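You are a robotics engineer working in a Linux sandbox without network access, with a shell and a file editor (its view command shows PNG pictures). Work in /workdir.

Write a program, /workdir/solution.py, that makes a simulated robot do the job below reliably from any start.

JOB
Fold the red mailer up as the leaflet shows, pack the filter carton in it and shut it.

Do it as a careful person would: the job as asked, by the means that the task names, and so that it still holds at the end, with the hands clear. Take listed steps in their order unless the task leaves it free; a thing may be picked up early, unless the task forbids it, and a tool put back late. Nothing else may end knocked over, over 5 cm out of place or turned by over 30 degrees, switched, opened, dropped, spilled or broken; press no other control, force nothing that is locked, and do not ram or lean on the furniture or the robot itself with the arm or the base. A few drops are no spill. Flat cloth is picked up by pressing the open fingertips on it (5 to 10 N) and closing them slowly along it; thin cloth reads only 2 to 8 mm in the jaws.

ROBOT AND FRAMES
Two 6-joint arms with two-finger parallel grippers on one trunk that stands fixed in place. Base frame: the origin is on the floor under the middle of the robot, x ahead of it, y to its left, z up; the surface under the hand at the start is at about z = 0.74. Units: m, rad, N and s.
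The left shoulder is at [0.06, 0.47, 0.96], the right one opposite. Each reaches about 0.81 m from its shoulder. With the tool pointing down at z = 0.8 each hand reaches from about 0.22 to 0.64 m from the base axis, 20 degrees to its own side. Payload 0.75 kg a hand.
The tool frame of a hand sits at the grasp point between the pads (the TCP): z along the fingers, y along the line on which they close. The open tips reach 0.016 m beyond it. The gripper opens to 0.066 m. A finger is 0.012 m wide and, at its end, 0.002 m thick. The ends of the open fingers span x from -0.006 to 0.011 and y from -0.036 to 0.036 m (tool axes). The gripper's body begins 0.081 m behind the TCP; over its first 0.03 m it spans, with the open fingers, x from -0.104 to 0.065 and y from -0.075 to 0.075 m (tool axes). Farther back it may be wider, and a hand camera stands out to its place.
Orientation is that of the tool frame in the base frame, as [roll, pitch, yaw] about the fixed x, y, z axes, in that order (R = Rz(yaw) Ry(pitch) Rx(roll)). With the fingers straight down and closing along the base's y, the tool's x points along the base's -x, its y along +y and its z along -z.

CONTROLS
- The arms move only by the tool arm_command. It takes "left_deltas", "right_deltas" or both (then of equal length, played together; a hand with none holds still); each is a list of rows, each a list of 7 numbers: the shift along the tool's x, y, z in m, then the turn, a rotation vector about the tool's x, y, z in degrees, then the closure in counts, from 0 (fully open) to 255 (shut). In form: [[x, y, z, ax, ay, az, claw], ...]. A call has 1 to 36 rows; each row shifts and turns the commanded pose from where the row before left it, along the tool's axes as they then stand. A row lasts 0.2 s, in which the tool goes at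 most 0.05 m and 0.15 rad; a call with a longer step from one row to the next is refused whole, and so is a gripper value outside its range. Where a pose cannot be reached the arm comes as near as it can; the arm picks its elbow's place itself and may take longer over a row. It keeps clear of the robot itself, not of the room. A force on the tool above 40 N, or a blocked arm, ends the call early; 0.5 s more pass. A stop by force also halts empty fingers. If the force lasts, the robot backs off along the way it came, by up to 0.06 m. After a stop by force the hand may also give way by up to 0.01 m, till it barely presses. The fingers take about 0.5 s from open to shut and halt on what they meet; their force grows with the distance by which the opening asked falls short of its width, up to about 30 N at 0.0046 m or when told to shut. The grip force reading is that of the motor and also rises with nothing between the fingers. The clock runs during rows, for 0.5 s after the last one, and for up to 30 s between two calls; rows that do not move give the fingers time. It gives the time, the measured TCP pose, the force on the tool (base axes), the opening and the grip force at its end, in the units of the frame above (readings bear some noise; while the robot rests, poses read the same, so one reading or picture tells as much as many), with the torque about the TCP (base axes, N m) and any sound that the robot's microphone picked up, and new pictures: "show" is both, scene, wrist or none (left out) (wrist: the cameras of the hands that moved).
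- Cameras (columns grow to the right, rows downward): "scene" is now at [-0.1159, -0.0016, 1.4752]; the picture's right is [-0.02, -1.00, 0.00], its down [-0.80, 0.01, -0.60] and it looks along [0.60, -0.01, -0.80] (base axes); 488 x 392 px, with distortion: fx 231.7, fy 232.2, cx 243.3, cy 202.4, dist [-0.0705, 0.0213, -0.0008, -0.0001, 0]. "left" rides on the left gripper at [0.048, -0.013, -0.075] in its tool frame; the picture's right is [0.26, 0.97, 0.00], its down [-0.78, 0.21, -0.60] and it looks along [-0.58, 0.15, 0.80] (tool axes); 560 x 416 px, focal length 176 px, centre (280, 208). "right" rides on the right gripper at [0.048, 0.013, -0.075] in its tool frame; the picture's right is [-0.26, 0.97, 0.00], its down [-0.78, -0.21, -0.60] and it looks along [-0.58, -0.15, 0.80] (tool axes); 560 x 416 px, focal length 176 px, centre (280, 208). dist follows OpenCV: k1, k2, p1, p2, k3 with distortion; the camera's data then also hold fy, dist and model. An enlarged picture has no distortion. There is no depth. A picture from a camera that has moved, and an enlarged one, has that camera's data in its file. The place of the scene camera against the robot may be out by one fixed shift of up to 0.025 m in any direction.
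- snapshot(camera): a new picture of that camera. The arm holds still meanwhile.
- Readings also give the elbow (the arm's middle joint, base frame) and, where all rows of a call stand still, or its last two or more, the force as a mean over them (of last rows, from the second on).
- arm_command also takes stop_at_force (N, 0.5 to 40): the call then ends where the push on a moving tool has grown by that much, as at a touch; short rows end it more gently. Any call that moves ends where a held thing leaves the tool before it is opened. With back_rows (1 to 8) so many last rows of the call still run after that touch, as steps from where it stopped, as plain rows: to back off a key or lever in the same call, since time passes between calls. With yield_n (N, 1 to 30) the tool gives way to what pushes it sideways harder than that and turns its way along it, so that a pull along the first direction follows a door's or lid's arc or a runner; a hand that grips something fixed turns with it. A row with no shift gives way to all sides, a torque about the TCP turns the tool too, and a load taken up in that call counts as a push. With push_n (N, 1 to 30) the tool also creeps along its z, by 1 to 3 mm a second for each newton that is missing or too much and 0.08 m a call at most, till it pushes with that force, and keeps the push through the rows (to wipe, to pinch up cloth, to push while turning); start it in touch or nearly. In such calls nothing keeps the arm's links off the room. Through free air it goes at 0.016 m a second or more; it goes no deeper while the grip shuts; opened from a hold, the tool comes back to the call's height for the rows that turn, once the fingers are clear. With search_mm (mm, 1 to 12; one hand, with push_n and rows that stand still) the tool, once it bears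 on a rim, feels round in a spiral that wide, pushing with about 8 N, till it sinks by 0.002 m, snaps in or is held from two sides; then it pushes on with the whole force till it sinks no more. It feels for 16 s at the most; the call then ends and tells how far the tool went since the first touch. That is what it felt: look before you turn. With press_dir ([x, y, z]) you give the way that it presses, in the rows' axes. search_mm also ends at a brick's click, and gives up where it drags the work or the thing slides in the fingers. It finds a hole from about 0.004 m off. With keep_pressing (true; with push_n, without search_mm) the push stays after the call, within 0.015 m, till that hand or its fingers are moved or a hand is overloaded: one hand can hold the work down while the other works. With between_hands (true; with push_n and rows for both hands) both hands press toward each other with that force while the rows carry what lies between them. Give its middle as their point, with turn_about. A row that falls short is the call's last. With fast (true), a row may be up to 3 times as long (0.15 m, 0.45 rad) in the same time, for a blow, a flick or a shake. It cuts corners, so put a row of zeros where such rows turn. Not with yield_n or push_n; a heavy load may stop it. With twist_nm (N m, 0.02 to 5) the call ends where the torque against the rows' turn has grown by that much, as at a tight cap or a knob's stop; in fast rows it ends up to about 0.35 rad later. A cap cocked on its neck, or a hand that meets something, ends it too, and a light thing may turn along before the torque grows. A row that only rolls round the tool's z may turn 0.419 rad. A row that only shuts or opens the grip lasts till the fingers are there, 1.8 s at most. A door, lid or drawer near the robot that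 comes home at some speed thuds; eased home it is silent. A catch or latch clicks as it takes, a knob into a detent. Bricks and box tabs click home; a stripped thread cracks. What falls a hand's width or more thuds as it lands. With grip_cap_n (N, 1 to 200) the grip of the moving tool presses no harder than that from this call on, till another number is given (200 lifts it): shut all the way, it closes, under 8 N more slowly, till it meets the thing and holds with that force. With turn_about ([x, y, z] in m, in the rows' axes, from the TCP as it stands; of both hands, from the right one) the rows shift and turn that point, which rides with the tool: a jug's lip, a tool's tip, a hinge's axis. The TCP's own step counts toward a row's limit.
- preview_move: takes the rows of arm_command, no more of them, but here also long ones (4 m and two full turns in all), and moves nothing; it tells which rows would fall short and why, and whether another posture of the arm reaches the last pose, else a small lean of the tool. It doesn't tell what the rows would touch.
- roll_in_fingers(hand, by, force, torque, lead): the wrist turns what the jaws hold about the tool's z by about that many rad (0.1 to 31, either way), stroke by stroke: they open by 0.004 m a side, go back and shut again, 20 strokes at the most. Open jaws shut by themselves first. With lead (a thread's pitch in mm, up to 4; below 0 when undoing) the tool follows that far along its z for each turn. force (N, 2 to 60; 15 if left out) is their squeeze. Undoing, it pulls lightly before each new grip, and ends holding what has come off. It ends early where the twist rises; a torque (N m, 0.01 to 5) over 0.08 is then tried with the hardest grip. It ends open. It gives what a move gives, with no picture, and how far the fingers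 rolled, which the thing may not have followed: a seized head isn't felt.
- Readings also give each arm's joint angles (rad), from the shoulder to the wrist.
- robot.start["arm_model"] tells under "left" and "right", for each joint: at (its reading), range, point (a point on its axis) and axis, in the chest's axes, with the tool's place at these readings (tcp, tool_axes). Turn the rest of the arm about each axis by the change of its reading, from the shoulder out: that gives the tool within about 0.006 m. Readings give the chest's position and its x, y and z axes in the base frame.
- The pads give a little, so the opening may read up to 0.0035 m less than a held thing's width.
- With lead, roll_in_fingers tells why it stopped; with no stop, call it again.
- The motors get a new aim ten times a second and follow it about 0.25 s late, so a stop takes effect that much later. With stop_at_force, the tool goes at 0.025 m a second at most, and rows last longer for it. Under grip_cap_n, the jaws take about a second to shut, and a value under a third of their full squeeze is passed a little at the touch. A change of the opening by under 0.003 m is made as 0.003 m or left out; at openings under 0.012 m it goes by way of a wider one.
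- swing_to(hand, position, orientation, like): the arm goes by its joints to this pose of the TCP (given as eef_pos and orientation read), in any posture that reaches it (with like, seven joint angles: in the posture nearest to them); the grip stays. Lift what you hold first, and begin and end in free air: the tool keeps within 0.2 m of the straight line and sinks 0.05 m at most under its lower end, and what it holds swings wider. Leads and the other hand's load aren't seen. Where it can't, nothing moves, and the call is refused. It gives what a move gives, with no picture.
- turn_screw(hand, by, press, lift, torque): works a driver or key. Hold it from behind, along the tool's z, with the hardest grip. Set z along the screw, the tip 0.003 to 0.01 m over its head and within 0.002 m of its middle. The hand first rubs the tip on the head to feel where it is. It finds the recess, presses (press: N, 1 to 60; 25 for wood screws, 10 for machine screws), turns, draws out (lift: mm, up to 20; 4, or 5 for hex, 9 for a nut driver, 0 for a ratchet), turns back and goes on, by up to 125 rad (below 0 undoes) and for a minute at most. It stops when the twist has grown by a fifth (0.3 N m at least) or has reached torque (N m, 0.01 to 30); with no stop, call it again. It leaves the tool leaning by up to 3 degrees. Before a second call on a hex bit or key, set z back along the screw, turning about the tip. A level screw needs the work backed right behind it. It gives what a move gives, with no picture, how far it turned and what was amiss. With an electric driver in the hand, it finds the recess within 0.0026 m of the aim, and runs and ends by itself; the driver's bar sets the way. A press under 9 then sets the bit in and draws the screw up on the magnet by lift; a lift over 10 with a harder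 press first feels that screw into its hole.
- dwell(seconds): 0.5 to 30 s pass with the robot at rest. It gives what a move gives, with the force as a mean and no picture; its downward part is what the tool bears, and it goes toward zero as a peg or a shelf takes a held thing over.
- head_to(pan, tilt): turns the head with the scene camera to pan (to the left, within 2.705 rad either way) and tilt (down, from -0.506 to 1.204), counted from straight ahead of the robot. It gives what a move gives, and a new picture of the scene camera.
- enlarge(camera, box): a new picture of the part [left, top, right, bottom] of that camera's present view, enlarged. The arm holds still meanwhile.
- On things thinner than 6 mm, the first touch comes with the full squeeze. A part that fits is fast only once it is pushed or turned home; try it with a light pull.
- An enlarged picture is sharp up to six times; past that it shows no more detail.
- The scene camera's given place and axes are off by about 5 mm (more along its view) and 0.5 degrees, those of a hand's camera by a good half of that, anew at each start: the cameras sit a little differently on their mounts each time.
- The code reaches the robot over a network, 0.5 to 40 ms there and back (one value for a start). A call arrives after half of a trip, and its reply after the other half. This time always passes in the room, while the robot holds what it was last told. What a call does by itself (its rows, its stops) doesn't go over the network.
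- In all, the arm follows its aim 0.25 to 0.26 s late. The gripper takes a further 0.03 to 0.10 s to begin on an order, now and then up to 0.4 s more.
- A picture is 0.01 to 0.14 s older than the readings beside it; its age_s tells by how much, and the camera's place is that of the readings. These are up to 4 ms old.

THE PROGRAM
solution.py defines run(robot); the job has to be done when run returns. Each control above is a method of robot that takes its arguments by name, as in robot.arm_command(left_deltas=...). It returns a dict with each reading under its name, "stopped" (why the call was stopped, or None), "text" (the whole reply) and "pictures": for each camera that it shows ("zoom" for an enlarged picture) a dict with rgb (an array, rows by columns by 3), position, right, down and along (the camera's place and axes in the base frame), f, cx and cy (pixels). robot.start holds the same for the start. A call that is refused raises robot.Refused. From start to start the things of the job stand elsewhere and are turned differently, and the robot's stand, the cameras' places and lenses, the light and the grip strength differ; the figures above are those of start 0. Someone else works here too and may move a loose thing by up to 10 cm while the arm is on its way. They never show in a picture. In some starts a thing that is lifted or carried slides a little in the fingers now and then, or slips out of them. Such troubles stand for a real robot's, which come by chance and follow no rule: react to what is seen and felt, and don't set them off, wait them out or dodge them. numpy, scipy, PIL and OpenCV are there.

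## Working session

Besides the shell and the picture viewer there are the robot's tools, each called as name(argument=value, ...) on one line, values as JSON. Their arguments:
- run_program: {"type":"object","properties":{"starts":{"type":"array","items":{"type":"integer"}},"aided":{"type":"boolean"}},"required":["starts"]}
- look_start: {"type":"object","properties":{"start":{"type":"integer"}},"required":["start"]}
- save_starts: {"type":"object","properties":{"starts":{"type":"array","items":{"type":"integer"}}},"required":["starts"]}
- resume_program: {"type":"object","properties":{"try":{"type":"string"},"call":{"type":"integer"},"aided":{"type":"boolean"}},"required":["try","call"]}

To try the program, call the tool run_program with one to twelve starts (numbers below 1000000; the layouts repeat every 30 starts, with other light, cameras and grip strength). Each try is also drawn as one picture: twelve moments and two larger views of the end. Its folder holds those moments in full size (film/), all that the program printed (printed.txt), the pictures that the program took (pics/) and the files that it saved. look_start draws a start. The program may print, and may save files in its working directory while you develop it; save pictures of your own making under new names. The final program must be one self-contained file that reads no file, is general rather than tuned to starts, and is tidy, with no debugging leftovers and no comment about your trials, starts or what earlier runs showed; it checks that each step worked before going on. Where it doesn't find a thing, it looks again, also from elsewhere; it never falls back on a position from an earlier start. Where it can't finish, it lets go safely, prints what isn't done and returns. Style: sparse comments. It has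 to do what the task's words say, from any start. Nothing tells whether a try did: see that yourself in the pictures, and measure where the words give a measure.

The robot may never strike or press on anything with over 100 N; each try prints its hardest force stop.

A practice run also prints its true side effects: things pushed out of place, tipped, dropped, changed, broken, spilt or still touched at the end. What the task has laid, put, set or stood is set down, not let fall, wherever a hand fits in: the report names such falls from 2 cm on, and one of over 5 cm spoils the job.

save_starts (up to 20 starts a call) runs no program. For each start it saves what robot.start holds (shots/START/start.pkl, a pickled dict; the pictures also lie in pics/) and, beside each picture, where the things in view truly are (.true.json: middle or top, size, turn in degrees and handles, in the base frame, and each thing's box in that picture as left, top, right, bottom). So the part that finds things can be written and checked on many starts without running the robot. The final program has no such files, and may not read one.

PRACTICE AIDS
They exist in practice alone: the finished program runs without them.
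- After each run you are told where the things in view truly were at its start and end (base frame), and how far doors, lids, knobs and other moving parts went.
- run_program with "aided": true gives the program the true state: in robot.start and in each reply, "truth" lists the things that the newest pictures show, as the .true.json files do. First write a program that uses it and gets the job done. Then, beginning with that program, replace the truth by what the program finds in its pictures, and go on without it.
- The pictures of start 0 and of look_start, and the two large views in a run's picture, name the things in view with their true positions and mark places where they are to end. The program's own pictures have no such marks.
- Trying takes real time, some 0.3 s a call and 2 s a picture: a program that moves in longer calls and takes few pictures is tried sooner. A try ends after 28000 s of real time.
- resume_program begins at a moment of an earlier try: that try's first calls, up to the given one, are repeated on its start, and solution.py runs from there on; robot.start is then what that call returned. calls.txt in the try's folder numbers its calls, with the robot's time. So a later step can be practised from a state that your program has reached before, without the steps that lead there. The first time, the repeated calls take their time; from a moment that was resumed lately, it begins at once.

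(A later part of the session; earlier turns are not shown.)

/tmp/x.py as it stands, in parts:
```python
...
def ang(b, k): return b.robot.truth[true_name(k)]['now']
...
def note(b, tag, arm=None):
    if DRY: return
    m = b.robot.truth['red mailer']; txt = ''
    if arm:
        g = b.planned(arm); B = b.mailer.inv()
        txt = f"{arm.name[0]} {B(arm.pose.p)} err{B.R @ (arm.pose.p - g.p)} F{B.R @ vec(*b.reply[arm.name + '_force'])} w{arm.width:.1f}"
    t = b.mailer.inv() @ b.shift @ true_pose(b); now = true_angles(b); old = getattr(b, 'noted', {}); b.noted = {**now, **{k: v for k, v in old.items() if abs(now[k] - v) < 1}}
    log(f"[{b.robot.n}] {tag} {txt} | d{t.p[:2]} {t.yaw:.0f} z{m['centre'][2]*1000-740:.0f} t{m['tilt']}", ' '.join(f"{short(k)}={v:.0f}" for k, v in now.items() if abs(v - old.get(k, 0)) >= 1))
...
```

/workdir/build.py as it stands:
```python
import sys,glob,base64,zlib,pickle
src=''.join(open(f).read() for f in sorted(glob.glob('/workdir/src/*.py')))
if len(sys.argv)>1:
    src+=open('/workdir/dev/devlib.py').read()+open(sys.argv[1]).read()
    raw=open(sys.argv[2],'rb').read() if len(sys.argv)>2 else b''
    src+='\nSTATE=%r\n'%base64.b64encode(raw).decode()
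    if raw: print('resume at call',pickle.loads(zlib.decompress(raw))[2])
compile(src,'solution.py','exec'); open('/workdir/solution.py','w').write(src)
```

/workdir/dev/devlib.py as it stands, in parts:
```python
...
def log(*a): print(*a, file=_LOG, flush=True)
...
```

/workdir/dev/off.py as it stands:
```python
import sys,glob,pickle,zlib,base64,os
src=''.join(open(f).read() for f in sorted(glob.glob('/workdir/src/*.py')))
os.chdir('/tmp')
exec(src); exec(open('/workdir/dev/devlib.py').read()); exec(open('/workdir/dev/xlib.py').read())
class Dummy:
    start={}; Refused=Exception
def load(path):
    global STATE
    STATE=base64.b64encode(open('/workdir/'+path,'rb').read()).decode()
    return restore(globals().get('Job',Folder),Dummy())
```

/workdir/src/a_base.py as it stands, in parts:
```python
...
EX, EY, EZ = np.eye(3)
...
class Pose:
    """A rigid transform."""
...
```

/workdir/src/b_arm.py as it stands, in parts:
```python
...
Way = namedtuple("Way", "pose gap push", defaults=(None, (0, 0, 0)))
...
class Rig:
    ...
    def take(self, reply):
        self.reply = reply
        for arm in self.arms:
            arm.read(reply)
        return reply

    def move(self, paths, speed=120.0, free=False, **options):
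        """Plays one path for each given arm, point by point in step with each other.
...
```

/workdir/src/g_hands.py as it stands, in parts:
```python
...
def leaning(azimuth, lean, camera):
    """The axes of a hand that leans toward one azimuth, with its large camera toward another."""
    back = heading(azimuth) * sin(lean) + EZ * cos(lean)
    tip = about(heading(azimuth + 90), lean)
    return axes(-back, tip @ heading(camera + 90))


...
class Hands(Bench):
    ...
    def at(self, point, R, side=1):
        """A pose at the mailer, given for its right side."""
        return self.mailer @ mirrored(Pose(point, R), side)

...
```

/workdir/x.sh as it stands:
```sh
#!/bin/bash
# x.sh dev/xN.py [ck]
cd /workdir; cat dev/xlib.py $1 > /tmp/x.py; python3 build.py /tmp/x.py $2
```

```bash
cd /workdir; cat src/g_hands.py src/h_walls.py; cat dev/xlib.py dev/devlib.py dev/dry.py
```

```text
# ---------------------------------------------------------------- hands at the mailer

TURNING_PLACE = vec(380, 25, TABLE)
BLANK_MIDDLE = vec(0, 40, CARD)
DRAG_FORCE = 4.0


def heading(azimuth):
    return vec(cos(azimuth), sin(azimuth), 0)


def leaning(azimuth, lean, camera):
    """The axes of a hand that leans toward one azimuth, with its large camera toward another."""
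    back = heading(azimuth) * sin(lean) + EZ * cos(lean)
    tip = about(heading(azimuth + 90), lean)
    return axes(-back, tip @ heading(camera + 90))


def mirrored(pose, side):
    flip = np.diag([side, 1.0, 1.0])
    return Pose(flip @ pose.p, flip @ pose.R @ np.diag([1.0, side, 1.0]))


class Hands(Bench):
    """Moves that are given in the mailer's frame."""

    def at(self, point, R, side=1):
        """A pose at the mailer, given for its right side."""
        return self.mailer @ mirrored(Pose(point, R), side)

    def direction(self, v, side=1):
        return self.mailer.R @ (v * vec(side, 1, 1))

    def arm_at(self, side):
        return self.right if side > 0 else self.left

    def planned(self, arm):
        return arm.flange(arm.goal) @ arm.hand

    def reach(self, poses, gap, back=40.0, up=50.0):
        """Brings hands through free air to their poses."""
        for arm, pose in poses.items():
            arm.gap = gap
            self.travel(arm, arm.joints_for(pose.moved(EZ * up - pose.R[:, 2] * back)))
        self.move({arm: [Way(pose)] for arm, pose in poses.items()}, 90, free=True)

    def press(self, poses, gap, force, **approach):
        """Sets fingertips down and presses."""
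        self.reach({arm: pose.moved(EZ * 8) for arm, pose in poses.items()}, gap, **approach)
        self.move({arm: [Way(pose, None, -EZ * force * part) for part in (0, 0.5, 1)] for arm, pose in poses.items()}, 40)

    def leave(self, *arms, back=40.0, up=50.0, gap=None):
        paths = {}
        for arm in arms:
            here = self.planned(arm)
            paths[arm] = [Way(here, gap), Way(here.moved(EZ * 6 - here.R[:, 2] * 6)),
                          Way(here.moved(EZ * up - here.R[:, 2] * back))]
        self.move(paths, 120, free=True)

    def drag(self, goal):
        """One stroke with fingertips on the flat blank. It is turned only where it has room all round."""
        pivot = self.mailer(BLANK_MIDDLE)
        angle = wrap(goal.yaw - self.mailer.yaw)
        shift = ((TURNING_PLACE if abs(angle) > 20 else goal(BLANK_MIDDLE)) - pivot) * (1, 1, 0)
        if abs(angle) > 3 and np.linalg.norm(shift) < 35:
            angle /= np.ceil(abs(angle) / 62)
            angle += np.clip(angle, -14, 14)
            spots = {arm: pivot - arm.sign * 84 * heading(90 - angle / 2) for arm in self.arms}
        else:
            angle, shift = 0.0, shift + 5 * unit(shift)
            spots = {self.right if pivot[1] + shift[1] / 2 < 0 else self.left: pivot}
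        poses = {arm: Pose(spot, leaning(-90 * arm.sign, 20, 0)) for arm, spot in spots.items()}
        self.press(poses, 0, DRAG_FORCE, back=0, up=60)
        paths = {arm: [] for arm in poses}
        for arm, pose in poses.items():
            for part in np.linspace(0, 1, 7)[1:]:
                now, then = (pivot + p * shift + about(EZ, p * angle) @ (pose.p - pivot) for p in (part, part - 0.01))
                paths[arm].append(Way(Pose(now, pose.R), None, DRAG_FORCE * (0.55 * unit(now - then) - EZ)))
        self.move(paths, 80)
        self.leave(*poses, back=0, up=60)

    def steer(self, goal):
        """Slides the mailer to a pose, holding it by its upright front wall."""
        arm, wall = self.right, self.angles["front"]
        grip = Pose(placed(self.angles)["front"]((40, -HALF_Y - 34, 0)), leaning(-90, (90 - wall) / 2, 0))
        self.reach({arm: self.mailer @ grip}, 40, back=50, up=0)
        self.move({arm: [Way(self.mailer @ grip, 0)]}, grip_cap_n=15)
        self.note("gripped", arm)
        self.move({arm: [Way(self.mailer.toward(goal, part) @ grip) for part in np.linspace(0, 1, 7)[1:]]}, 90, free=True)
        self.note("steered", arm)
        last = goal @ grip
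        self.move({arm: [Way(last, 30), Way(last), Way(last), Way(last.moved(-last.R[:, 2] * 60))]},
                  free=True, grip_cap_n=200)


# ---------------------------------------------------------------- folding

def sprung(peak):
    """The angle by which a crease springs back."""
    return min(peak, 4.6 + 0.46 * peak, 68.0)


class Folder(Hands):
    def pry(self, arm, crease, azimuth, length, grip, camera, side=1, top=39):
        """Bends a flat flap up a little: one finger stands behind its crease, the other clamps its edge."""
        out, crease = heading(azimuth), vec(*crease, 0)

        def pose(point, tilt, across):
            return self.at(point - across * (out * cos(tilt) + EZ * sin(tilt)), leaning(azimuth, -tilt, camera), side)

        def outer(distance, z, tilt):
            return pose(crease + out * distance + EZ * z, tilt, gap / 2)

        gap, down = min(65.0, length + 9), -EZ * (grip + 2)
        self.reach({arm: outer(length + 6, 10, -8)}, gap)
        self.move({arm: [Way(outer(length + 6, 1, -8)), Way(outer(length + 6, 1, -8), None, -2 * EZ),
                         Way(outer(length - 1, 1, -8), None, self.direction(-2 * out - 2 * EZ, side)),
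                         Way(outer(length - 1, 1, -2.4), None, down)]}, 25)
        self.move({arm: [Way(outer(length - 1, 1, -2.4), 0, down)]}, 20, grip_cap_n=grip)
        self.note("clamped", arm)
        pivot = crease - out * 3 + EZ * (CARD + 1)
        path = [Way(pose(pivot, angle - 3, -length / 2 - 2), 0, down) for angle in np.linspace(3, top, 14)]
        self.move({arm: path}, 40)
        self.note("pried", arm)
        held = arm.width > length - 7
        last = path[-1].pose
        loose = last.moved(EZ * 3)
        self.move({arm: [Way(last, 0), Way(loose, gap), Way(loose), Way(loose),
                         Way(loose.moved(-last.R[:, 2] * 25 + self.direction(out * 3, side)))]}, 60)
        self.move({arm: [Way(Pose(last.p + EZ * 70, path[0].pose.R))]}, 120, free=True, grip_cap_n=200)
        return held

    def arc(self, side, x, angle, R, radius=46.0, force=0.06):
        """Closed fingers behind the front (-1) or the back wall (1) as it stands at an angle."""
        out = EY * side
        along, normal = out * cos(angle) + EZ * sin(angle), out * sin(angle) - EZ * cos(angle)
        slope = np.degrees(np.arctan2(-R[2, 2], -side * R[1, 2])) + 22
        face = along if angle > slope else out * cos(slope) + EZ * sin(slope)
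        corner = vec(x, side * HALF_Y, CARD / 2) + along * WALL - face * (WALL - radius) + normal * CARD / 2
        tip = corner + 2 * R[:, 1] * np.sign(R[:, 1] @ normal) + abs(R[:, 0] @ normal) * 4 * normal
        return Way(self.at(tip, R), 0, self.mailer.R @ normal * -force * sprung(angle) * 46 / radius)

    def set_crease(self, arm, arc, start, peak, wait=13):
        """Folds a flap past its place, waits for the crease to take, and lets it spring back."""
        self.move({arm: [arc(angle) for angle in np.linspace(start, peak - 12, 16)]}, 60)
        self.move({arm: [arc(angle) for angle in np.linspace(peak - 9, peak, 4)]}, 30)
        self.note("peak", arm)
        self.take(self.robot.dwell(seconds=wait))
        self.note("dwelt", arm)
        self.move({arm: [Way(arc(angle).pose) for angle in np.linspace(peak, 70, 8)]}, 90)
        self.note("released", arm)

    def fold_front(self, peak):
        self.press({self.left: self.at((-35, 25, CARD + 2), leaning(90, 30, 90))}, 60, 14)
        R = leaning(-85, 35, 0)
        self.reach({self.right: self.at((-35, -116, 4), R)}, 0)
        self.move({self.right: [Way(self.at((-35, -102, 3), R))]}, 40)
        self.set_crease(self.right, lambda angle: self.arc(-1, -35, angle, R), 15, peak)
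        self.leave(self.left, self.right)

    def fold_back(self, peak):
        self.press({self.right: self.at((131, -15, CARD + 1), leaning(-12, 36, -90))}, 0, 16)

        def way(x, y, z, lean):
            return Way(self.at((x, y, z), leaning(90, lean, 0)))

        self.reach({self.left: way(-20, 262, 5, 45).pose}, 0)
        self.move({self.left: [way(-20, 246, 3, 45)]}, 40)
        self.move({self.left: [way(-20, 240, 28, 55), way(-20, 222, 40, 63), way(-15, 190, 48, 66), way(-10, 160, 58, 72),
                               way(0, 130, 68, 78), way(10, 100, 68, 78), way(20, 80, 62, 72)]}, 60)

        def arc(angle):
            return self.arc(1, 30, angle, leaning(90, np.interp(angle, (70, 150), (68, 48)), 0), 64)

        self.set_crease(self.left, arc, 80, peak)
        self.leave(self.left, self.right, back=70, up=20)

    def hold_floor(self, side):
        """The hand of one side presses the floor down."""
        self.press({self.arm_at(side): self.at((25, -16, CARD + 1), leaning(0, 18, -90), side)}, 0, 12, back=70, up=10)

    def fold_ear(self, side, end, peak, radius=31.0, height=28.0):
        """Sweeps the front (-1) or the back ear (1) of one side in."""
        arm = self.arm_at(side)
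        wall = self.angles["front" if end < 0 else "back"]
        hinge = vec(85, end * (HALF_Y + height * cos(wall)), height)

        def arc(angle):
            azimuth = np.interp(angle, (0, 140), (10, -22) if end > 0 else (-5, 0))
            R = leaning(azimuth, np.interp(angle, (0, 140), (45, 52 if end > 0 else 47)), azimuth - 90)
            along, normal = vec(cos(angle), -end * sin(angle), 0), vec(sin(angle), end * cos(angle), 0)
            tip = hinge + along * radius + normal * (CARD / 2 + 5 * abs(R[:, 0] @ normal) + 2 * abs(R[:, 1] @ normal))
            return Way(self.at(tip, R, side), 0, self.direction(-0.025 * sprung(max(angle, 0)) * normal, side))

        self.reach({arm: arc(-25).pose}, 0, back=40, up=0)
        self.note("at ear", arm)
        self.set_crease(arm, arc, -10, peak)
        self.leave(arm, back=50, up=0)

    def straighten(self, side, end):
        """Pushes the front (-1) or the back wall (1) upright, till its ears stand on the floor."""
        arm, R = self.arm_at(side), leaning(0, 46, -90)
        stroke = ((100, 112, 100), (100, 48, 100)) if end > 0 else ((70, -84, 38), (70, -58, 38))
        away, home = (self.at(point, R, side) for point in stroke)
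        self.reach({arm: away}, 0, back=50, up=0)
        self.move({arm: [Way(home, None, self.direction(-end * EY))]}, 40)
        self.note("upright", arm)
        self.move({arm: [Way(away)]}, 90)
        self.leave(arm, back=50, up=0)

    def roll_side(self, side, y=-17.0, between=None):
        """Raises an outer wall and rolls the inner wall over it, with one finger on each."""
        arm = self.arm_at(side)

        def way(outer, top, inner, lean, gap, radius=37.0, force=0.0):
            frame = placed({("outer", 1): outer, ("top", 1): top, ("inner", 1): inner})["inner", 1]
            R = leaning(0, lean, np.interp(outer, (0, 58), (-145, -90)))
            tip = frame((148.2 + radius, y, -CARD / 2 - 1))
            if outer + top + inner < 95:
                tip = frame((199.3, y, 0)) + vec(3, 0, -11)
            push = self.direction(force * frame.R[:, 2], side)
            return Way(self.at(tip + gap / 2 * R[:, 1], R, side), gap, push)

        R = leaning(0, 28, -145)
        self.reach({arm: self.at((213, y, 4), R, side)}, 0)
        self.move({arm: [Way(self.at((194, y, 3), R, side))]}, 40)
        self.note("under", arm)
        if between: between()
        for stage in ([(6, 20, 6, 28, 0), (14, 22, 8, 28, 0), (24, 24, 9, 27, 0)], [(36, 26, 10, 26, 0), (48, 28, 10, 24, 0)],
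                      [(60, 30, 11, 21, 15, 41), (72, 32, 12, 19, 35, 39)], [(84, 36, 13, 18, 50, 37, 1), (90, 46, 15, 18, 58, 37, 1)],
                      [(90, 60, 17, 18, 60, 37, 2)], [(90, 75, 18, 18, 56, 37, 2)], [(90, 90, 19, 18, 48, 37, 2)]):
            self.move({arm: [way(*s) for s in stage]}, 40)
            self.note("roll %s" % (stage[-1],), arm)
        self.move({self.other(arm): [Way(self.planned(self.other(arm)))]})
        self.leave(self.other(arm), back=90, up=0)
        down = [(90, 90, 34, 14, 40, 37, 2), (90, 90, 49, 9, 33, 37, 2), (90, 90, 64, 4, 24, 37, 1), (90, 90, 77, 0, 16, 37)]
        for stage in down:
            self.move({arm: [way(*stage)]}, 30)
            self.note("roll %s" % (stage,), arm)
        return way, down
def look(b, tag, P=(0, 30, 30), r=230):
    v = b.zoom(b.mailer(P), r); tr(b, tag); return v
def ang(b, k): return b.robot.truth[true_name(k)]['now']
def sync(b):
    """take the mailer's pose from the truth (shifted into my frame)"""
    t = true_pose(b)
    if not hasattr(b, 'shift'): b.shift = b.mailer @ t.inv()
    b.mailer = b.shift @ t; b.angles = true_angles(b)
DRY = False
def note(b, tag, arm=None):
    if DRY: return
    m = b.robot.truth['red mailer']; txt = ''
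    if arm:
        g = b.planned(arm); B = b.mailer.inv()
        txt = f"{arm.name[0]} {B(arm.pose.p)} err{B.R @ (arm.pose.p - g.p)} F{B.R @ vec(*b.reply[arm.name + '_force'])} w{arm.width:.1f}"
    t = b.mailer.inv() @ b.shift @ true_pose(b); now = true_angles(b); old = getattr(b, 'noted', {}); b.noted = {**now, **{k: v for k, v in old.items() if abs(now[k] - v) < 1}}
    log(f"[{b.robot.n}] {tag} {txt} | d{t.p[:2]} {t.yaw:.0f} z{m['centre'][2]*1000-740:.0f} t{m['tilt']}", ' '.join(f"{short(k)}={v:.0f}" for k, v in now.items() if abs(v - old.get(k, 0)) >= 1))
Rig.note = note
def bring(b, goal):
    go = b.steer if b.angles.get('front', 0) > 50 else b.drag
    if DRY: go(goal); b.mailer = goal; b.park(*b.arms); return
    for k in range(6):
        if abs(wrap(goal.yaw - b.mailer.yaw)) < 5 and np.linalg.norm(goal.p - b.mailer.p) < 12: break
        go(goal); look(b, 'stroke'); sync(b)
    b.park(*b.arms)


# ---- dev only
import pickle, base64, zlib, time, traceback
np.set_printoptions(precision=1, suppress=True, linewidth=200)
_LOG = open('log.txt', 'w')
def log(*a): print(*a, file=_LOG, flush=True)
class Spy:
    def __init__(s, robot, n=0):
        s.robot, s.start, s.n, s.Refused, s.truth, s.hist = robot, robot.start, n, robot.Refused, {}, []
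        s.fresh = set(); s.note(robot.start)
    def note(s, r):
        if 'truth' in r:
            s.fresh = {t['name'] for t in r['truth']}
            s.truth.update({t['name']: t for t in r['truth']})
    def __getattr__(s, name):
        def call(**kw):
            r = getattr(s.robot, name)(**kw); s.n += 1; s.note(r)
            for k in r:
                if not k.startswith(('left_', 'right_', 'left joints', 'right joints', 'taken', 'chest', 'head', 'time_s', 'text', 'pictures', 'truth', 'stopped')) and 'times' not in k: log('   KEY', s.n, k, str(r[k])[:200])
            for line in r.get('text', '').splitlines():
                if any(w in line.lower() for w in ('click', 'sound', 'thud', 'heard')): log('   SOUND', s.n, line[:200])
            if r.get('stopped'): log('   STOPPED', s.n, r['stopped'])
            return r
        return call
def true_name(k):
    if isinstance(k, str): return 'red mailer ' + {'front': 'front wall', 'back': 'back wall', 'lid': 'lid', 'tuck': 'tuck flap'}[k]
    return 'red mailer ' + ('left ' if k[1] < 0 else 'right ') + {'outer': 'outer wall', 'top': 'wall top', 'inner': 'inner wall', 'wing': 'lid wing'}.get(k[0], k[0])
def short(k): return k if isinstance(k, str) else ('L' if k[1] < 0 else 'R') + k[0].replace('front ', 'f').replace('back ', 'b')
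def true_angles(b):
    return {k: b.robot.truth[true_name(k)]['now'] for k in PANELS if k != 'floor' and true_name(k) in b.robot.truth}
def true_pose(b):
    m = b.robot.truth['red mailer']; return on_table(1000 * m['centre'][0], 1000 * m['centre'][1], m['yaw'])
def tr(b, tag=''):
    m = b.robot.truth.get('red mailer')
    if m: log(f'[{b.robot.n}] {tag} | box', np.array(m['centre']) * 1000, m['yaw'], m['tilt'], '' if 'red mailer' in b.robot.fresh else '(old)',
        ' '.join(f"{short(k)}={v:.0f}{'' if true_name(k) in b.robot.fresh else '?'}" for k, v in true_angles(b).items() if abs(v) > 1))
def where(b, arm, tag=''):
    g = arm.flange(arm.goal) @ arm.hand; B = b.mailer.inv()
    log(f'[{b.robot.n}] {tag} {arm.name} at', B(arm.pose.p), 'err', B.R @ (arm.pose.p - g.p), 'F', b.reply[arm.name + '_force'], 'w %.1f' % arm.width)
def checkpoint(b, name):
    r, rep = b.robot, b.reply; b.robot = None; b.reply = {k: v for k, v in rep.items() if k not in ('pictures', 'truth')}
    keep = {k: getattr(b.scene, k) for k in ('rgb', 'red')}; b.scene.rgb = None; b.scene.red = np.zeros(keep['red'].shape, bool)
    def plain(o):
        if isinstance(o, Arm): return ('@armref', o.name)
        if isinstance(o, Pose): return ('@pose', o.p, o.R)
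        if isinstance(o, View): return ('@view', plain(o.__dict__))
        if isinstance(o, dict): return {k: plain(v) for k, v in o.items()}
        if isinstance(o, (list, tuple)) and type(o) in (list, tuple): return type(o)(plain(v) for v in o)
        return o
    st = (plain(b.__dict__), {a.name: plain(a.__dict__) for a in b.arms}, r.n, r.truth)
    open(f'ck_{name}.pkl', 'wb').write(zlib.compress(pickle.dumps(st)))
    b.robot, b.reply = r, rep; b.scene.__dict__.update(keep); log(f'== checkpoint {name} at call {r.n}, t={rep.get("time_s")}')
def restore(cls, robot):
    d, arms, n, truth = pickle.loads(zlib.decompress(base64.b64decode(STATE)))
    spy = Spy(robot, n); spy.truth = {**truth, **spy.truth}
    b = cls.__new__(cls); A = {k: Arm.__new__(Arm) for k in arms}
    def live(o):
        if isinstance(o, tuple) and o and isinstance(o[0], str) and o[0][:1] == '@':
            if o[0] == '@armref': return A[o[1]]
            if o[0] == '@pose': return Pose(o[1], o[2])
            v = View.__new__(View); v.__dict__.update(live(o[1])); return v
        if isinstance(o, dict): return {k: live(v) for k, v in o.items()}
        if type(o) in (list, tuple): return type(o)(live(v) for v in o)
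        return o
    for k in arms: A[k].__dict__.update(live(arms[k]))
    b.__dict__.update(live(d)); b.robot = spy
    return b
def run(robot):
    t0 = time.time(); cls = globals().get('Job', Folder)
    b = restore(cls, robot) if STATE else cls(Spy(robot))
    try: experiment(b)
    except Exception: log(traceback.format_exc()[-1200:]); print('EXC')
    log('done: calls', b.robot.n, 'real %.0f' % (time.time() - t0))
import sys
exec(open('/workdir/dev/off.py').read())
from scipy.spatial import cKDTree
exec(open('/workdir/'+sys.argv[1]).read())
def cloud(arm): return arm.hull(arm.goal,arm.gap)
def card_dist(b,pts,angles):
    best=(1e9,None); L=b.mailer.inv()(pts)
    for name,fr in placed(angles).items():
        l=fr.inv()(L); poly=np.array(PANELS[name].corners,np.float32)
        lo,hi=poly.min(0),poly.max(0)
        near=np.linalg.norm(np.c_[np.maximum(0,np.maximum(lo-l[:,:2],l[:,:2]-hi)),l[:,2]],axis=1)
        for i in np.argsort(near)[:25]:
            d=np.hypot(max(0,-cv2.pointPolygonTest(poly,(float(l[i,0]),float(l[i,1])),True)),l[i,2])-CARD/2
            if d<best[0]: best=(d,name)
    return best
b=load(sys.argv[2]); cls=type(b)
log=lambda *a: print(*a); tr=where=lambda *a,**k: None; look=lambda *a,**k: None; sync=lambda *a: None; checkpoint=lambda *a: None; ang=lambda *a: 0
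import inspect
def play(self,steps,free,lead=False,**o):
    n=len(next(iter(steps.values()))); hh=1e9; txt=''; st={a:dict(m=9,dq=0,z=1e9,x=1e9,c=(1e9,None),f=(1e9,None)) for a in steps}
    for k in range(n):
        for a,p in steps.items():
            s=st[a]; s['m']=min(s['m'],a.margin(p[k][0]),abs(p[k][0][4])-0.15); s['dq']=max(s['dq'],np.abs(p[k][0]-a.goal).max())
            a.goal=a.q=p[k][0]; a.gap=p[k][1]; a.push=p[k][2]; a.width=max(a.gap,52)
        if k%2==0 or k==n-1:
            C={a:cloud(a) for a in self.arms}
            hh=min(hh,cKDTree(np.concatenate(C[self.left])).query(np.concatenate(C[self.right]))[0].min())
            for a in steps:
                s=st[a]; body=C[a][1]; s['z']=min(s['z'],body[:,2].min()-TABLE); low=np.concatenate(C[a]); low=low[low[:,2]<TABLE+60]
                if len(low): s['x']=min(s['x'],low[:,0].min())
                s['c']=min(s['c'],card_dist(self,body,self.angles),key=lambda v:v[0]); s['f']=min(s['f'],card_dist(self,C[a][0],self.angles),key=lambda v:v[0])
    who='/'.join(f.function for f in inspect.stack()[2:4][::-1])
    for a,s in st.items():
        txt+=f" | {a.name[0]} m={s['m']:.2f}{'!!' if s['m']<.12 else ''} dq={s['dq']:.2f}{'!!' if s['dq']>.35 else ''} z={s['z']:.0f} x={min(s['x'],999):.0f} body={s['c'][0]:.0f}{short(s['c'][1])} fing={s['f'][0]:.0f}{short(s['f'][1])} q={np.round(a.goal[3:],1)}"
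    if len(sys.argv)<4 or '!!' in txt or hh<15: print(f"{who[-22:]:22} n={n} hh={hh:.0f}{txt}")
    self.reply={'left_gripper_force':0,'right_gripper_force':0}
cls.play=play; b.robot.__dict__['Refused']=Exception; b.robot.__dict__['dwell']=lambda **k: None; cls.take=lambda s,r: r; DRY=True
experiment(b)
```

```bash
cd /workdir; for f in dev/x2.py dev/x_liftroll.py dev/x3.py dev/x4.py dev/x5.py dev/x6.py dev/search.py; do echo "=== $f"; cat $f; done; cat runs/046*/log.txt
```

```text
=== dev/x2.py
def experiment(b):
    L, R = b.left, b.right
    bring(b, on_table(372, -50, 0))
    log(b.pry(R, (-45, -51.5), -90, 53, 19, 0)); b.park(R); look(b, 'pried'); sync(b); b.angles['front'] = 14
    b.fold_front(140); b.park(R); look(b, 'front done'); sync(b); b.angles['front'] = 84
    log(b.pry(L, (-20, 204.3), 90, 46.5, 18, 0)); b.park(L); look(b, 'pried'); sync(b)
    bring(b, on_table(345, -35, -32)); checkpoint(b, 'front')
    b.fold_back(147); b.angles['back'] = 82; b.park(L, R); look(b, 'back done'); sync(b); checkpoint(b, 'back')
    bring(b, on_table(408, 10, -90)); checkpoint(b, 'C')
    for side in (1, -1):
        log(b.pry(b.arm_at(side), (141.4, -17), 0, 57.9, 15, -90, side, 37)); b.park(b.arm_at(side))
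    look(b, 'pried'); sync(b); checkpoint(b, 'pried')
    for side in (1, -1):
        b.hold_floor(-side)
        for end in (-1, 1):
            b.fold_ear(side, end, 142); b.angles[('front ear' if end < 0 else 'back ear'), side] = 85
        if side < 0:
            b.straighten(side, 1); b.straighten(side, -1)
        b.leave(b.arm_at(-side), back=80, up=10)
        b.park(L, R)
    look(b, 'ears'); sync(b)
    checkpoint(b, 'ears')
    b.hold_floor(-1); b.roll_side(1)
    b.park(L, R); look(b, 'side', r=160); sync(b); checkpoint(b, 'side')
=== dev/x_liftroll.py
def experiment(b):
    L, R = b.left, b.right
    side, y, arm = -1, -17, L
    wall = b.angles['front']
    grip = Pose(placed(b.angles)["front"]((50, -HALF_Y - 30, 0)), about(EX, (90 - wall) / 2) @ leaning(0, 15, 0))
    b.reach({R: b.mailer @ grip}, 40, back=50, up=0)
    b.move({R: [Way(b.mailer @ grip, 0)] * 5}, grip_cap_n=25); b.note('gripped', R)
    tilt = Pose((88, 0, 0)) @ Pose((0, 0, 3), about(EY, 4)) @ Pose((-88, 0, 0))
    b.move({R: [Way(b.mailer @ tilt @ grip)]}, 40); b.note('lifted', R)
    def way(outer, top, inner, lean, gap, radius=37.0, force=0.0):
        frame = placed({("outer", 1): outer, ("top", 1): top, ("inner", 1): inner})["inner", 1]
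        Q = leaning(0, lean, np.interp(outer, (0, 70), (-175, -90)))
        tip = frame((148.2 + radius, y, -CARD / 2 - 1))
        if outer + top + inner < 95:
            tip = frame((199.3, y, 0)) + vec(0, 0, -11)
        return Way(b.at(tip + gap / 2 * Q[:, 1], Q, side), gap, b.direction(force * frame.R[:, 2], side))
    Q = leaning(0, 40, -175)
    b.reach({arm: b.at((216, y, 7), Q, side)}, 0)
    b.move({arm: [Way(b.at((196, y, 7), Q, side))]}, 40); b.note('under', L)
    b.move({arm: [way(12, 3, 2, 40, 0), way(16, 6, 4, 38, 0)], R: [Way(b.mailer @ grip), Way(b.mailer @ grip, None, -5 * EZ)]}, 30); b.note('down', L)
    for stage in ([(26, 10, 8, 34, 0), (40, 11, 10, 30, 0), (55, 11, 10, 24, 0), (70, 11, 10, 20, 0, 40), (88, 12, 10, 18, 0, 39, 1)],
                  [(90, 25, 12, 18, 30, 38, 2)], [(90, 40, 12, 18, 50, 37, 3)], [(90, 60, 12, 18, 58, 37, 3)], [(90, 80, 12, 18, 58, 37, 3)], [(90, 100, 12, 18, 52, 37, 3)], [(90, 115, 15, 16, 44, 37, 3)]):
        b.move({arm: [way(*s) for s in stage]}, 40); b.note("roll %s" % (stage[-1],), arm)
    checkpoint(b, 'over')
    last = b.mailer @ grip
    b.move({R: [Way(last), Way(last, 30), Way(last), Way(last), Way(last.moved(-last.R[:, 2] * 60))]}, free=True, grip_cap_n=200)
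    b.note('let go', L); b.park(R)
    for stage in [(90, 115, 30, 12, 36, 37, 2), (90, 100, 55, 7, 28, 37, 2), (90, 95, 68, 3, 22, 37, 1), (90, 90, 80, 0, 15, 37)]:
        b.move({arm: [way(*stage)]}, 30); b.note("roll %s" % (stage,), arm)
    checkpoint(b, 'rolled')
=== dev/x3.py
def experiment(b):
    L, R = b.left, b.right
    y=-16
    def det(): log('     ', b.reply['left_gripper_force'], ang(b, ('outer', -1)), ang(b, ('top', -1)), ang(b, ('inner', -1)))
    def home(z, x=84, lean=0): return b.at((x, y, z), leaning(0, lean, -90), -1)
    b.move({L: [Way(home(20), 0, -2 * EZ)] * 3}, 30, grip_cap_n=200); b.note('deep', L); det()
    b.move({L: [Way(home(20), 0, -2 * EZ)]}, 30, grip_cap_n=15); b.note('cap', L); det()
    for z, f in ((20, 10), (19, 16), (18, 21), (17, 25), (15, 27), (12, 27)):
        b.move({L: [Way(home(z), 0, -EZ * f)]}, 20); b.note('down %d' % f, L); det()
    b.move({L: [Way(home(15), 0)]}, 20)
    b.move({L: [Way(home(15), 24), Way(home(15)), Way(home(15))]}, 30, grip_cap_n=200); b.note('eased', L); det()
=== dev/x4.py
def experiment(b):
    L, R = b.left, b.right
    data = []
    def rec(a, tag): data.append((tag, a.name, a.aim.copy(), a.q.copy(), a.goal.copy(), a.direction.copy(), a.push.copy(), torques(b, a), vec(*b.reply[a.name + '_force']), a.sag(a.q), a.pose.p))
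    L.gap = R.gap = 0
    for out, lean in ((-EY, 20), (vec(-0.3, -1, 0), 45)):
        P = {R: lambda z: hand(b, R, (-60, -150, z), out, lean), L: lambda z: hand(b, L, (-30, 170, z + CARD), out * (1, -1, 1), lean)}
        goto(b, {a: P[a](70) for a in b.arms})
        for z in (30, 15, 25, 40, 20, 8):
            b.move({a: [Way(P[a](z))] for a in b.arms}, 40, free=True); [rec(a, 'free') for a in b.arms]
        for F in ((0,0,0),(0,0,-2),(0,0,-4),(0,0,-6),(1,0,-6),(2,0,-6),(0,0,-6),(-1,0,-6),(-2,0,-6),(0,0,-6),(0,1,-6),(0,2,-6),(0,0,-6),(0,-1,-6),(0,-2,-6),(0,0,-6),(0,0,-4),(0,0,-2),(0,0,0)):
            b.move({a: [Way(P[a](1), None, F)] for a in b.arms}, 40); [rec(a, 'press') for a in b.arms]
        b.move({a: [Way(P[a](70))] for a in b.arms}, 60, free=True)
        pickle.dump(data, open('id.pkl', 'wb'))
=== dev/x5.py
def experiment(b):
    L, R = b.left, b.right
    sync(b)
    for a in ((L, 'front', (-70, -51.5), (0, -1), 53, 48, 12, 18), (R, ('inner', 1), (148.2, 20), (1, 0), 51.1, 60, 14, 18, None, True, 10)):
        log('------', a[1:])
        try: pinch(b, *a)
        except Failure as e:
            log(e); b.park(a[0], gap=66, grip_cap_n=200); look(b, 'x'); sync(b)
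=== dev/x6.py
def experiment(b):
    L, R = b.left, b.right
    def ask(arm, tcp):
        t = (arm.forward(arm.aim).inv() @ tcp).twist()
        r = b.robot.preview_move(**{arm.name + '_deltas': [[*map(float, t[:3] / 1000), *map(float, np.degrees(t[3:])), 0]]})
        return r
    r = ask(R, Pose((200, -50, 750), DOWN)); log(r['text'][:600], list(r))
    r = ask(R, Pose((300, -50, 760), DOWN)); log(r['text'][:600])
    import re
    def short(arm, tcp):
        s = ask(arm, tcp)['text']; m = re.search(r'short by ([\d.]+) m and ([\d.]+)', s)
        return '-' if not m else ('B' if 'body' in s else 'R') + '%d' % (1000 * float(m.group(1)))
    for name, Rm in (('down', DOWN), ('down90', about(EZ, 90) @ DOWN), ('right45', about(EX, 45) @ DOWN), ('robot30', about(EY, -30) @ about(EZ, 90) @ DOWN)):
        for z in (752, 800):
            for y in (-50, -200):
                log(name, z, y, [(x, short(R, Pose((x, y, z), Rm))) for x in (180, 200, 220, 240, 260, 290)])
=== dev/search.py
# offline: rate(b, arm, poses, angles_list, gap, skip) -> clearances of a path
import sys
exec(open('/workdir/dev/off.py').read())
FINE={n:face(n,3.0) for n in PANELS}
_T={}
def tree(b,angles,skip=()):
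    key=(tuple(sorted(map(str,angles.items()))),str(skip),tuple(b.mailer.p),b.mailer.yaw)
    if key not in _T: _T[key]=cKDTree(np.concatenate([(b.mailer@f)(FINE[n]) for n,f in placed(angles).items() if n not in skip]))
    return _T[key]
def rate(b,arm,poses,angles,gap=0,skip=(),others=None):
    q=READY; r=dict(body=99,fing=99,z=999,x=999,m=9,q5=9,hh=99); gaps=np.broadcast_to(gap,len(poses))
    ot=cKDTree(others) if others is not None else None
    for P,A,g in zip(poses,angles if isinstance(angles,list) else [angles]*len(poses),gaps):
        q=arm.joints_for(P,q); f,h=arm.hull(q,g)
        r['body']=min(r['body'],tree(b,A).query(h,distance_upper_bound=60)[0].min()-1.4)
        r['fing']=min(r['fing'],tree(b,A,skip).query(f,distance_upper_bound=60)[0].min()-1.4)
        r['z']=min(r['z'],h[:,2].min()-TABLE); a=np.r_[f,h]; low=a[a[:,2]<TABLE+60]
        if len(low): r['x']=min(r['x'],low[:,0].min())
        r['m']=min(r['m'],arm.margin(q)); r['q5']=min(r['q5'],q[4])
        if ot: r['hh']=min(r['hh'],ot.query(a,distance_upper_bound=99)[0].min())
    r['q']=np.round(q[3:],1); return r
def show(r): return ' '.join(f"{k}={v:.2f}" if k in('m','q5') else f"{k}={v}" if k=='q' else f"{k}={v:.0f}" for k,v in r.items())
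def score(r,zmin=25): return min(r['body']/15,r['fing']/6,(r['z']-zmin+15)/15,r['m']/.2,(r['q5']-.15)/.3,(r['x']-220)/20,r['hh']/20)
[235] deep l [-83.4 -17.9  20.6] err[ 0.6 -1.9  0.6] F[ 6.2  4.  -0.8] w8.4 | d[1.1 1.9] -0 z1 t0 Louter=90 Ltop=68 Linner=112
      23.5 90.0 68.4 111.6
[236] cap l [-83.6 -18.   20.7] err[ 0.4 -2.   0.7] F[ 5.8  2.5 -0.7] w8.4 | d[1.1 1.9] -0 z1 t0 
      24.0 90.0 68.4 111.6
[237] down 10 l [-84.2 -17.8  20.9] err[-0.2 -1.8  0.9] F[2.  1.  1.3] w8.4 | d[1.1 0.9] -0 z2 t0 
      23.2 90.0 68.4 111.6
[238] down 16 l [-84.3 -17.6  20.5] err[-0.3 -1.6  1.5] F[-1.2 -1.9 17.6] w8.4 | d[0.1 1. ] -0 z2 t0 
      23.4 90.0 68.6 111.4
[239] down 21 l [-84.4 -17.6  20.4] err[-0.4 -1.6  2.4] F[ 2.8  1.1 23.4] w8.4 | d[0.1 1. ] -0 z2 t0 
      23.6 90.0 68.9 111.1
[240] down 25 l [-84.3 -17.5  19.7] err[-0.3 -1.5  2.7] F[ 3.5  1.8 28.2] w8.4 | d[0.1 1. ] -0 z2 t0 Ltop=73 Linner=107
      24.0 90.0 73.4 106.9
[241] down 27 l [-84.4 -17.5  19.5] err[-0.4 -1.5  4.5] F[-0.1 -0.2 26.3] w8.4 | d[0.1 1. ] -0 z2 t1 Ltop=75 Linner=105
      23.8 90.0 75.0 105.3
[242] down 27 l [-84.3 -17.5  19.4] err[-0.3 -1.5  7.4] F[-1.1 -1.5 27.7] w8.4 | d[0.1 1. ] -0 z2 t0 Ltop=76 Linner=104
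      23.5 90.0 76.1 104.3
[244] eased l [-85.  -17.   20.7] err[-1.  -1.   5.7] F[-2.5 -1.3 -1.5] w24.4 | d[0.1 2. ] -0 z1 t0 Linner=103
      0.1 89.6 76.2 102.8
done: calls 244 real 26
```

```bash
cd /workdir; ls runs | tail -12; ls runs/045*/ runs/046*; ls pics; cat runs/045*/log.txt; cat runs/038*/log.txt; cat dev/off.py
```

```text
035_start19
036_start19
037_start19
038_start19
039_start19
040_start19
041_start19
042_start19
043_start19
044_start19
045_start19
046_start19
runs/045_start19/:
calls.txt
ck_left.pkl
film
film.png
log.txt
pics
printed.txt
solution.py

runs/046_start19:
calls.txt
film
film.png
log.txt
printed.txt
solution.py
m.png
rect.png
[235] deep l [-83.4 -16.1  20.6] err[-0.4 -2.1  1.6] F[ 6.4  3.9 -1.2] w8.4 | d[1.2 2.9] -0 z2 t0 Louter=90 Ltop=71 Linner=109
      17.4 89.9 71.1 109.1
[236] up l [-83.  -13.9  45.7] err[2.  0.1 2.7] F[-1.  -1.5 -1.9] w18.8 | d[-4.7  5.3] -0 z16 t6 Louter=89 Linner=93
      1.0 88.6 71.7 93.4
[237] shallow l [-82.1 -14.8  46.5] err[ 2.9 -0.8  3.5] F[ 1.2 -0.5  0.4] w8.4 | d[0.3 5. ] -0 z18 t5 Louter=90 Ltop=73 Linner=108
      25.1 89.8 72.6 107.6
[238] cap l [-81.5 -14.3  48.9] err[ 3.5 -0.3  5.9] F[-2.1 -1.6 -1.1] w8.4 | d[1.3 5.9] -0 z21 t5 
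      17.1 89.8 72.8 107.4
[239] down 10 l [-83.4 -15.7  44.6] err[ 1.6 -1.7  1.6] F[ 4.1  2.6 -0.6] w8.4 | d[-0.8  4. ] -0 z16 t5 
      17.4 89.8 72.8 107.4
   KEY 240 heard click
   SOUND 240 heard: click
[240] down 18 l [-90.2 -21.8  27.4] err[ -5.2  -7.8 -14.6] F[1.8 1.3 2.5] w9.0 | d[-6.1 -2.7] -0 z5 t2 Lbear=90 Ltop=80 Linner=101
      19.1 90.5 79.5 100.9
[241] down 24 l [-92.6 -23.7  21.5] err[ -7.6  -9.7 -19.5] F[2.1 2.  7.4] w9.2 | d[-8.2 -3.6] -0 z1 t0 back=86
      19.4 90.4 80.4 100.0
[242] down 28 l [-92.6 -23.7  21.4] err[ -7.6  -9.7 -18.6] F[ 2.2  2.6 14.9] w9.2 | d[-8.2 -3.6] -0 z1 t0 front=87
      18.9 90.4 80.4 100.0
[243] down 30 l [-92.6 -23.6  21.3] err[ -7.6  -9.6 -16.7] F[ 0.9  2.  16.4] w9.2 | d[-8.2 -3.6] -0 z1 t0 
      19.2 90.4 80.4 100.0
[244] down 30 l [-92.6 -23.6  21.3] err[ -7.6  -9.6 -13.7] F[-0.4 -0.4 21.2] w9.2 | d[-8.2 -3.6] -0 z1 t0 
      19.4 90.5 80.4 100.0
[246] eased l [-85.  -15.5  39.8] err[-0.  -1.5  1.8] F[ 1.6  0.7 -3.1] w23.5 | d[-1.9  2.1] 1 z1 t0 front=88 back=88 lid=0 Ltop=75 Linner=104
      0.1 89.7 74.8 104.1
[250] done | box [409. -17. 741.] -86.0 0  front=88? back=88? tuck=15 Lfear=90 Lbear=89? Louter=90 Ltop=75 Linner=104 Lwing=4 Rfear=86 Rbear=87 Rinner=12
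== checkpoint left at call 250, t=583.1
done: calls 250 real 47
[216] gripped r [ 46.7 -53.9  31.3] err[-3.3  0.3  0.1] F[-0.4  0.5  1.6] w2.2 | d[-1.   0.1] -0 z2 t0 front=86
[217] lifted r [ 52.4 -52.7  34.9] err[ 0.1  1.5 -1.9] F[-4.2  4.9 -2.9] w1.7 | d[3.  0.8] 1 z8 t4 back=83 Router=3
[220] under l [-195.8  -16.3    7. ] err[ 0.2  0.7 -0. ] F[-2.1 -1.9  2.6] w0.0 | d[ 4.  -0.2] -0 z9 t4 
[221] down l [-192.8  -16.8   27.1] err[-1.2  0.2 -2.8] F[-2.2 -1.  -3.4] w0.0 | d[3.  0.8] -0 z2 t0 front=87 Louter=11 Ltop=7 Linner=6 Router=1
[222] roll (88, 12, 10, 18, 0, 39, 1) l [-77.9 -17.4 100.7] err[ 0.1 -0.4  2.2] F[-4.7 -2.8  1.7] w0.0 | d[3.  0.8] -0 z3 t1 front=88 back=82 Lfear=88 Lbear=86 Louter=74 Ltop=30 Linner=14
[223] roll (90, 25, 12, 18, 30, 38, 2) l [-78.2 -17.6  89.3] err[ 0.6 -0.6  1.6] F[0.1 0.3 4.2] w30.0 | d[3.  0.8] -0 z1 t0 front=87 Lfear=89 Lbear=89 Louter=89 Ltop=24 Linner=11
[224] roll (90, 40, 12, 18, 50, 37, 3) l [-77.8 -18.5  77.8] err[ 2.3 -1.5  1.4] F[1.  1.1 5. ] w50.1 | d[3.  0.8] -0 z1 t0 Louter=90 Ltop=34 Linner=16
[225] roll (90, 60, 12, 18, 58, 37, 3) l [-73.3 -18.7  64. ] err[ 2.3 -1.7  1.5] F[-3.3 -2.8  3.7] w58.2 | d[3.  0.8] -0 z1 t0 Ltop=53 Linner=17
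[226] roll (90, 80, 12, 18, 58, 37, 3) l [-71.1 -18.8  47.7] err[ 1.1 -1.8  0. ] F[-4.4 -2.   2.9] w58.2 | d[3.  0.8] -0 z1 t0 Louter=88 Ltop=78
[227] roll (90, 100, 12, 18, 52, 37, 3) l [-69.2 -18.2  35.8] err[ 2.  -1.2  2.3] F[-1.2 -1.4  5.2] w52.4 | d[3.  0.8] -0 z1 t0 Lbear=96 Louter=89 Ltop=82 Linner=30
[228] roll (90, 115, 15, 16, 44, 37, 3) l [-74.6 -17.7  23.7] err[-1.1 -0.7  0.3] F[-2.8 -4.4  3.3] w44.5 | d[3.  0.8] -0 z1 t0 Lbear=89 Louter=88 Ltop=86 Linner=52
== checkpoint over at call 228, t=551.9
[229] let go l [-74.7 -17.5  23.1] err[-1.2 -0.5 -0.3] F[-3.4 -2.8  3.2] w44.5 | d[3.  0.8] -0 z1 t0 
[231] roll (90, 115, 30, 12, 36, 37, 2) l [-76.4 -17.2  20.5] err[ 0.3 -0.2  1.7] F[-3.8 -3.   3.3] w36.7 | d[-2.9  1.2] -1 z1 t0 back=83 Ltop=89 Linner=54
[232] roll (90, 100, 55, 7, 28, 37, 2) l [-78.3 -16.7  20. ] err[-0.5  0.3  1.1] F[-3.4 -2.8  2.9] w28.0 | d[-1.9  2.1] -0 z1 t0 Linner=63
[233] roll (90, 95, 68, 3, 22, 37, 1) l [-79.4 -16.4  19.6] err[0.1 0.6 1.1] F[-6.  -3.4  2.2] w20.4 | d[0.2 3. ] -0 z1 t0 Linner=74
[234] roll (90, 90, 80, 0, 15, 37) l [-78.3 -16.2  21.8] err[2.1 0.8 3.5] F[-5.7 -3.7  2.2] w17.9 | d[2.2 3.9] -0 z3 t1 front=86 Ltop=84 Linner=82
== checkpoint rolled at call 234, t=561.3
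done: calls 234 real 60
import sys,glob,pickle,zlib,base64,os
src=''.join(open(f).read() for f in sorted(glob.glob('/workdir/src/*.py')))
os.chdir('/tmp')
exec(src); exec(open('/workdir/dev/devlib.py').read()); exec(open('/workdir/dev/xlib.py').read())
class Dummy:
    start={}; Refused=Exception
def load(path):
    global STATE
    STATE=base64.b64encode(open('/workdir/'+path,'rb').read()).decode()
    return restore(globals().get('Job',Folder),Dummy())
```

View /workdir/start0/pics/000_scene.png

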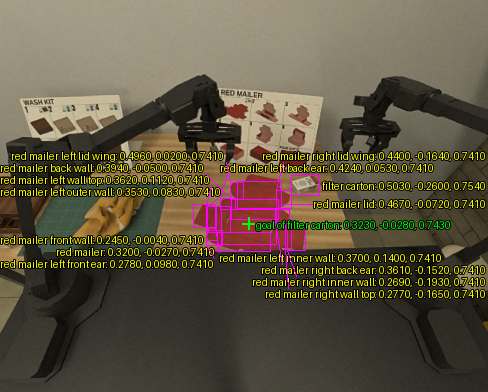

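```bash
cd /workdir; head -5 runs/046*/calls.txt; cat runs/046*/printed.txt | tail -5; cat > dev/x3.py <<'EOF'
def experiment(b):
    L, R = b.left, b.right
    y=-17
    def det(): log('     ', b.reply['left_gripper_force'], ang(b, ('outer', -1)), ang(b, ('top', -1)), ang(b, ('inner', -1)))
    def home(z, x=84.5, lean=0): return b.at((x, y, z), leaning(0, lean, -90), -1)
    b.move({L: [Way(home(24, 82), 15, -6 * EZ)]}, 30); b.note('pre', L); det()
    b.take(b.robot.dwell(seconds=12)); b.note('dwelt', L); det()
    b.move({L: [Way(home(24), 0, -6 * EZ)] * 7}, 30, grip_cap_n=12); b.note('pinch', L); det()
    for z, f in ((23, 12), (21, 16), (18, 19), (14, 21), (10, 22)):
        b.move({L: [Way(home(z), 0, -EZ * f)]}, 20); b.note('down %d' % f, L); det()
    here = L.pose
    b.move({L: [Way(Pose(here.p, home(0).R), 0)]}, 20)
    b.move({L: [Way(Pose(here.p, home(0).R), 24)] * 3}, 30, grip_cap_n=200); b.note('eased', L); det()
EOF
./x.sh dev/x3.py runs/038_start19/ck_rolled.pkl
```

```text
1 0.8 s arm_command
2 3.1 s arm_command
3 4.5 s head_to
4 4.5 s enlarge
5 5.0 s enlarge
resume at call 234
```

resume_program(try="038_start19", call=234, aided=true)

```text
start 19: the program ran to its end; ended at 584 s after 10 calls; force stops 0; side effects: none; picture: runs/047_start19/film.png
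truly, at the start (base frame, m): red mailer middle [0.371, -0.014, 0.741], turned -3.0 degrees; filter carton middle [0.377, -0.326, 0.754], turned 134.0 degrees; red mailer inside top [0.372, -0.01, 0.743], turned -3.0 degrees; red mailer back wall middle [0.375, 0.065, 0.741], turned to -0.0 degrees (shut 90.0, open 0.0); red mailer lid middle [0.379, 0.141, 0.741], turned to -0.0 degrees (shut 90.0, open 0.0); red mailer left back ear middle [0.268, 0.068, 0.741], turned to 0.0 degrees (shut 90.0, open 0.0); red mailer left lid wing middle [0.283, 0.146, 0.741], turned to 0.0 degrees (shut 90.0, open 0.0); red mailer left outer wall middle [0.257, -0.008, 0.741], turned to -0.0 degrees (shut 90.0, open 0.0); red mailer right back ear middle [0.482, 0.058, 0.741], turned to 0.0 degrees (shut 90.0, open 0.0); red mailer right lid wing middle [0.475, 0.137, 0.741], turned to 0.0 degrees (shut 90.0, open 0.0); red mailer tuck flap middle [0.383, 0.213, 0.741], turned to -0.0 degrees (shut 90.0, open 0.0); red mailer left wall top middle [0.227, -0.006, 0.741], turned to -0.0 degrees (shut 90.0, open 0.0); red mailer right outer wall middle [0.486, -0.019, 0.741], turned to -0.0 degrees (shut 90.0, open 0.0); red mailer front wall middle [0.368, -0.091, 0.741], turned to 0.0 degrees (shut 90.0, open 0.0); red mailer left inner wall middle [0.198, -0.005, 0.741], turned to -0.0 degrees (shut 90.0, open 0.0); red mailer left front ear middle [0.26, -0.085, 0.741], turned to -0.0 degrees (shut 90.0, open 0.0)
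truly, at the end (base frame, m): red mailer middle [0.407, -0.016, 0.741], turned -87.0 degrees; filter carton middle [0.377, -0.326, 0.754], turned 134.0 degrees; red mailer inside top [0.411, -0.016, 0.743], turned -87.0 degrees; red mailer left outer wall middle [0.403, 0.072, 0.768], turned to 89.5 degrees (shut 90.0, open 0.0); red mailer left inner wall middle [0.403, 0.065, 0.77], turned to 96.1 degrees (shut 90.0, open 0.0); red mailer left wall top middle [0.403, 0.069, 0.795], turned to 83.1 degrees (shut 90.0, open 0.0); red mailer left back ear middle [0.433, 0.07, 0.767], turned to 89.4 degrees (shut 90.0, open 0.0); red mailer front wall middle [0.355, -0.019, 0.768], turned to 88.3 degrees (shut 90.0, open 0.0); red mailer left lid wing middle [0.455, 0.083, 0.845], turned to 4.3 degrees (shut 90.0, open 0.0); red mailer back wall middle [0.46, -0.013, 0.768], turned to 88.2 degrees (shut 90.0, open 0.0); red mailer lid middle [0.461, -0.013, 0.844], turned to 0.9 degrees (shut 90.0, open 0.0); red mailer right front ear middle [0.382, -0.104, 0.767], turned to 86.5 degrees (shut 90.0, open 0.0); red mailer right back ear middle [0.442, -0.101, 0.767], turned to 86.9 degrees (shut 90.0, open 0.0); red mailer tuck flap middle [0.457, -0.014, 0.916], turned to 14.6 degrees (shut 90.0, open 0.0); red mailer right outer wall middle [0.413, -0.131, 0.742], turned to 0.8 degrees (shut 90.0, open 0.0); red mailer right lid wing middle [0.466, -0.109, 0.845], turned to 0.4 degrees (shut 90.0, open 0.0)
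truly, parts that move: red mailer back wall turns from 90 (shut) to 0 (open) degrees: -0 at the start, -0 to 88.2 on the way, 88.2 at the end; red mailer lid turns from 90 (shut) to 0 (open) degrees: -0 at the start, -0 to 1.1 on the way, 0.9 at the end; red mailer left back ear turns from 90 (shut) to 0 (open) degrees: 0 at the start, 0 to 89.8 on the way, 89.4 at the end; red mailer left lid wing turns from 90 (shut) to 0 (open) degrees: 0 at the start, 0 to 4.4 on the way, 4.3 at the end; red mailer left outer wall turns from 90 (shut) to 0 (open) degrees: -0 at the start, -0 to 90.4 on the way, 89.5 at the end; red mailer right back ear turns from 90 (shut) to 0 (open) degrees: 0 at the start, 0 to 86.9 on the way, 86.9 at the end; red mailer right lid wing turns from 90 (shut) to 0 (open) degrees: 0 at the start, 0 to 0.4 on the way, 0.4 at the end; red mailer tuck flap turns from 90 (shut) to 0 (open) degrees: -0 at the start, -0 to 14.6 on the way, 14.6 at the end
```

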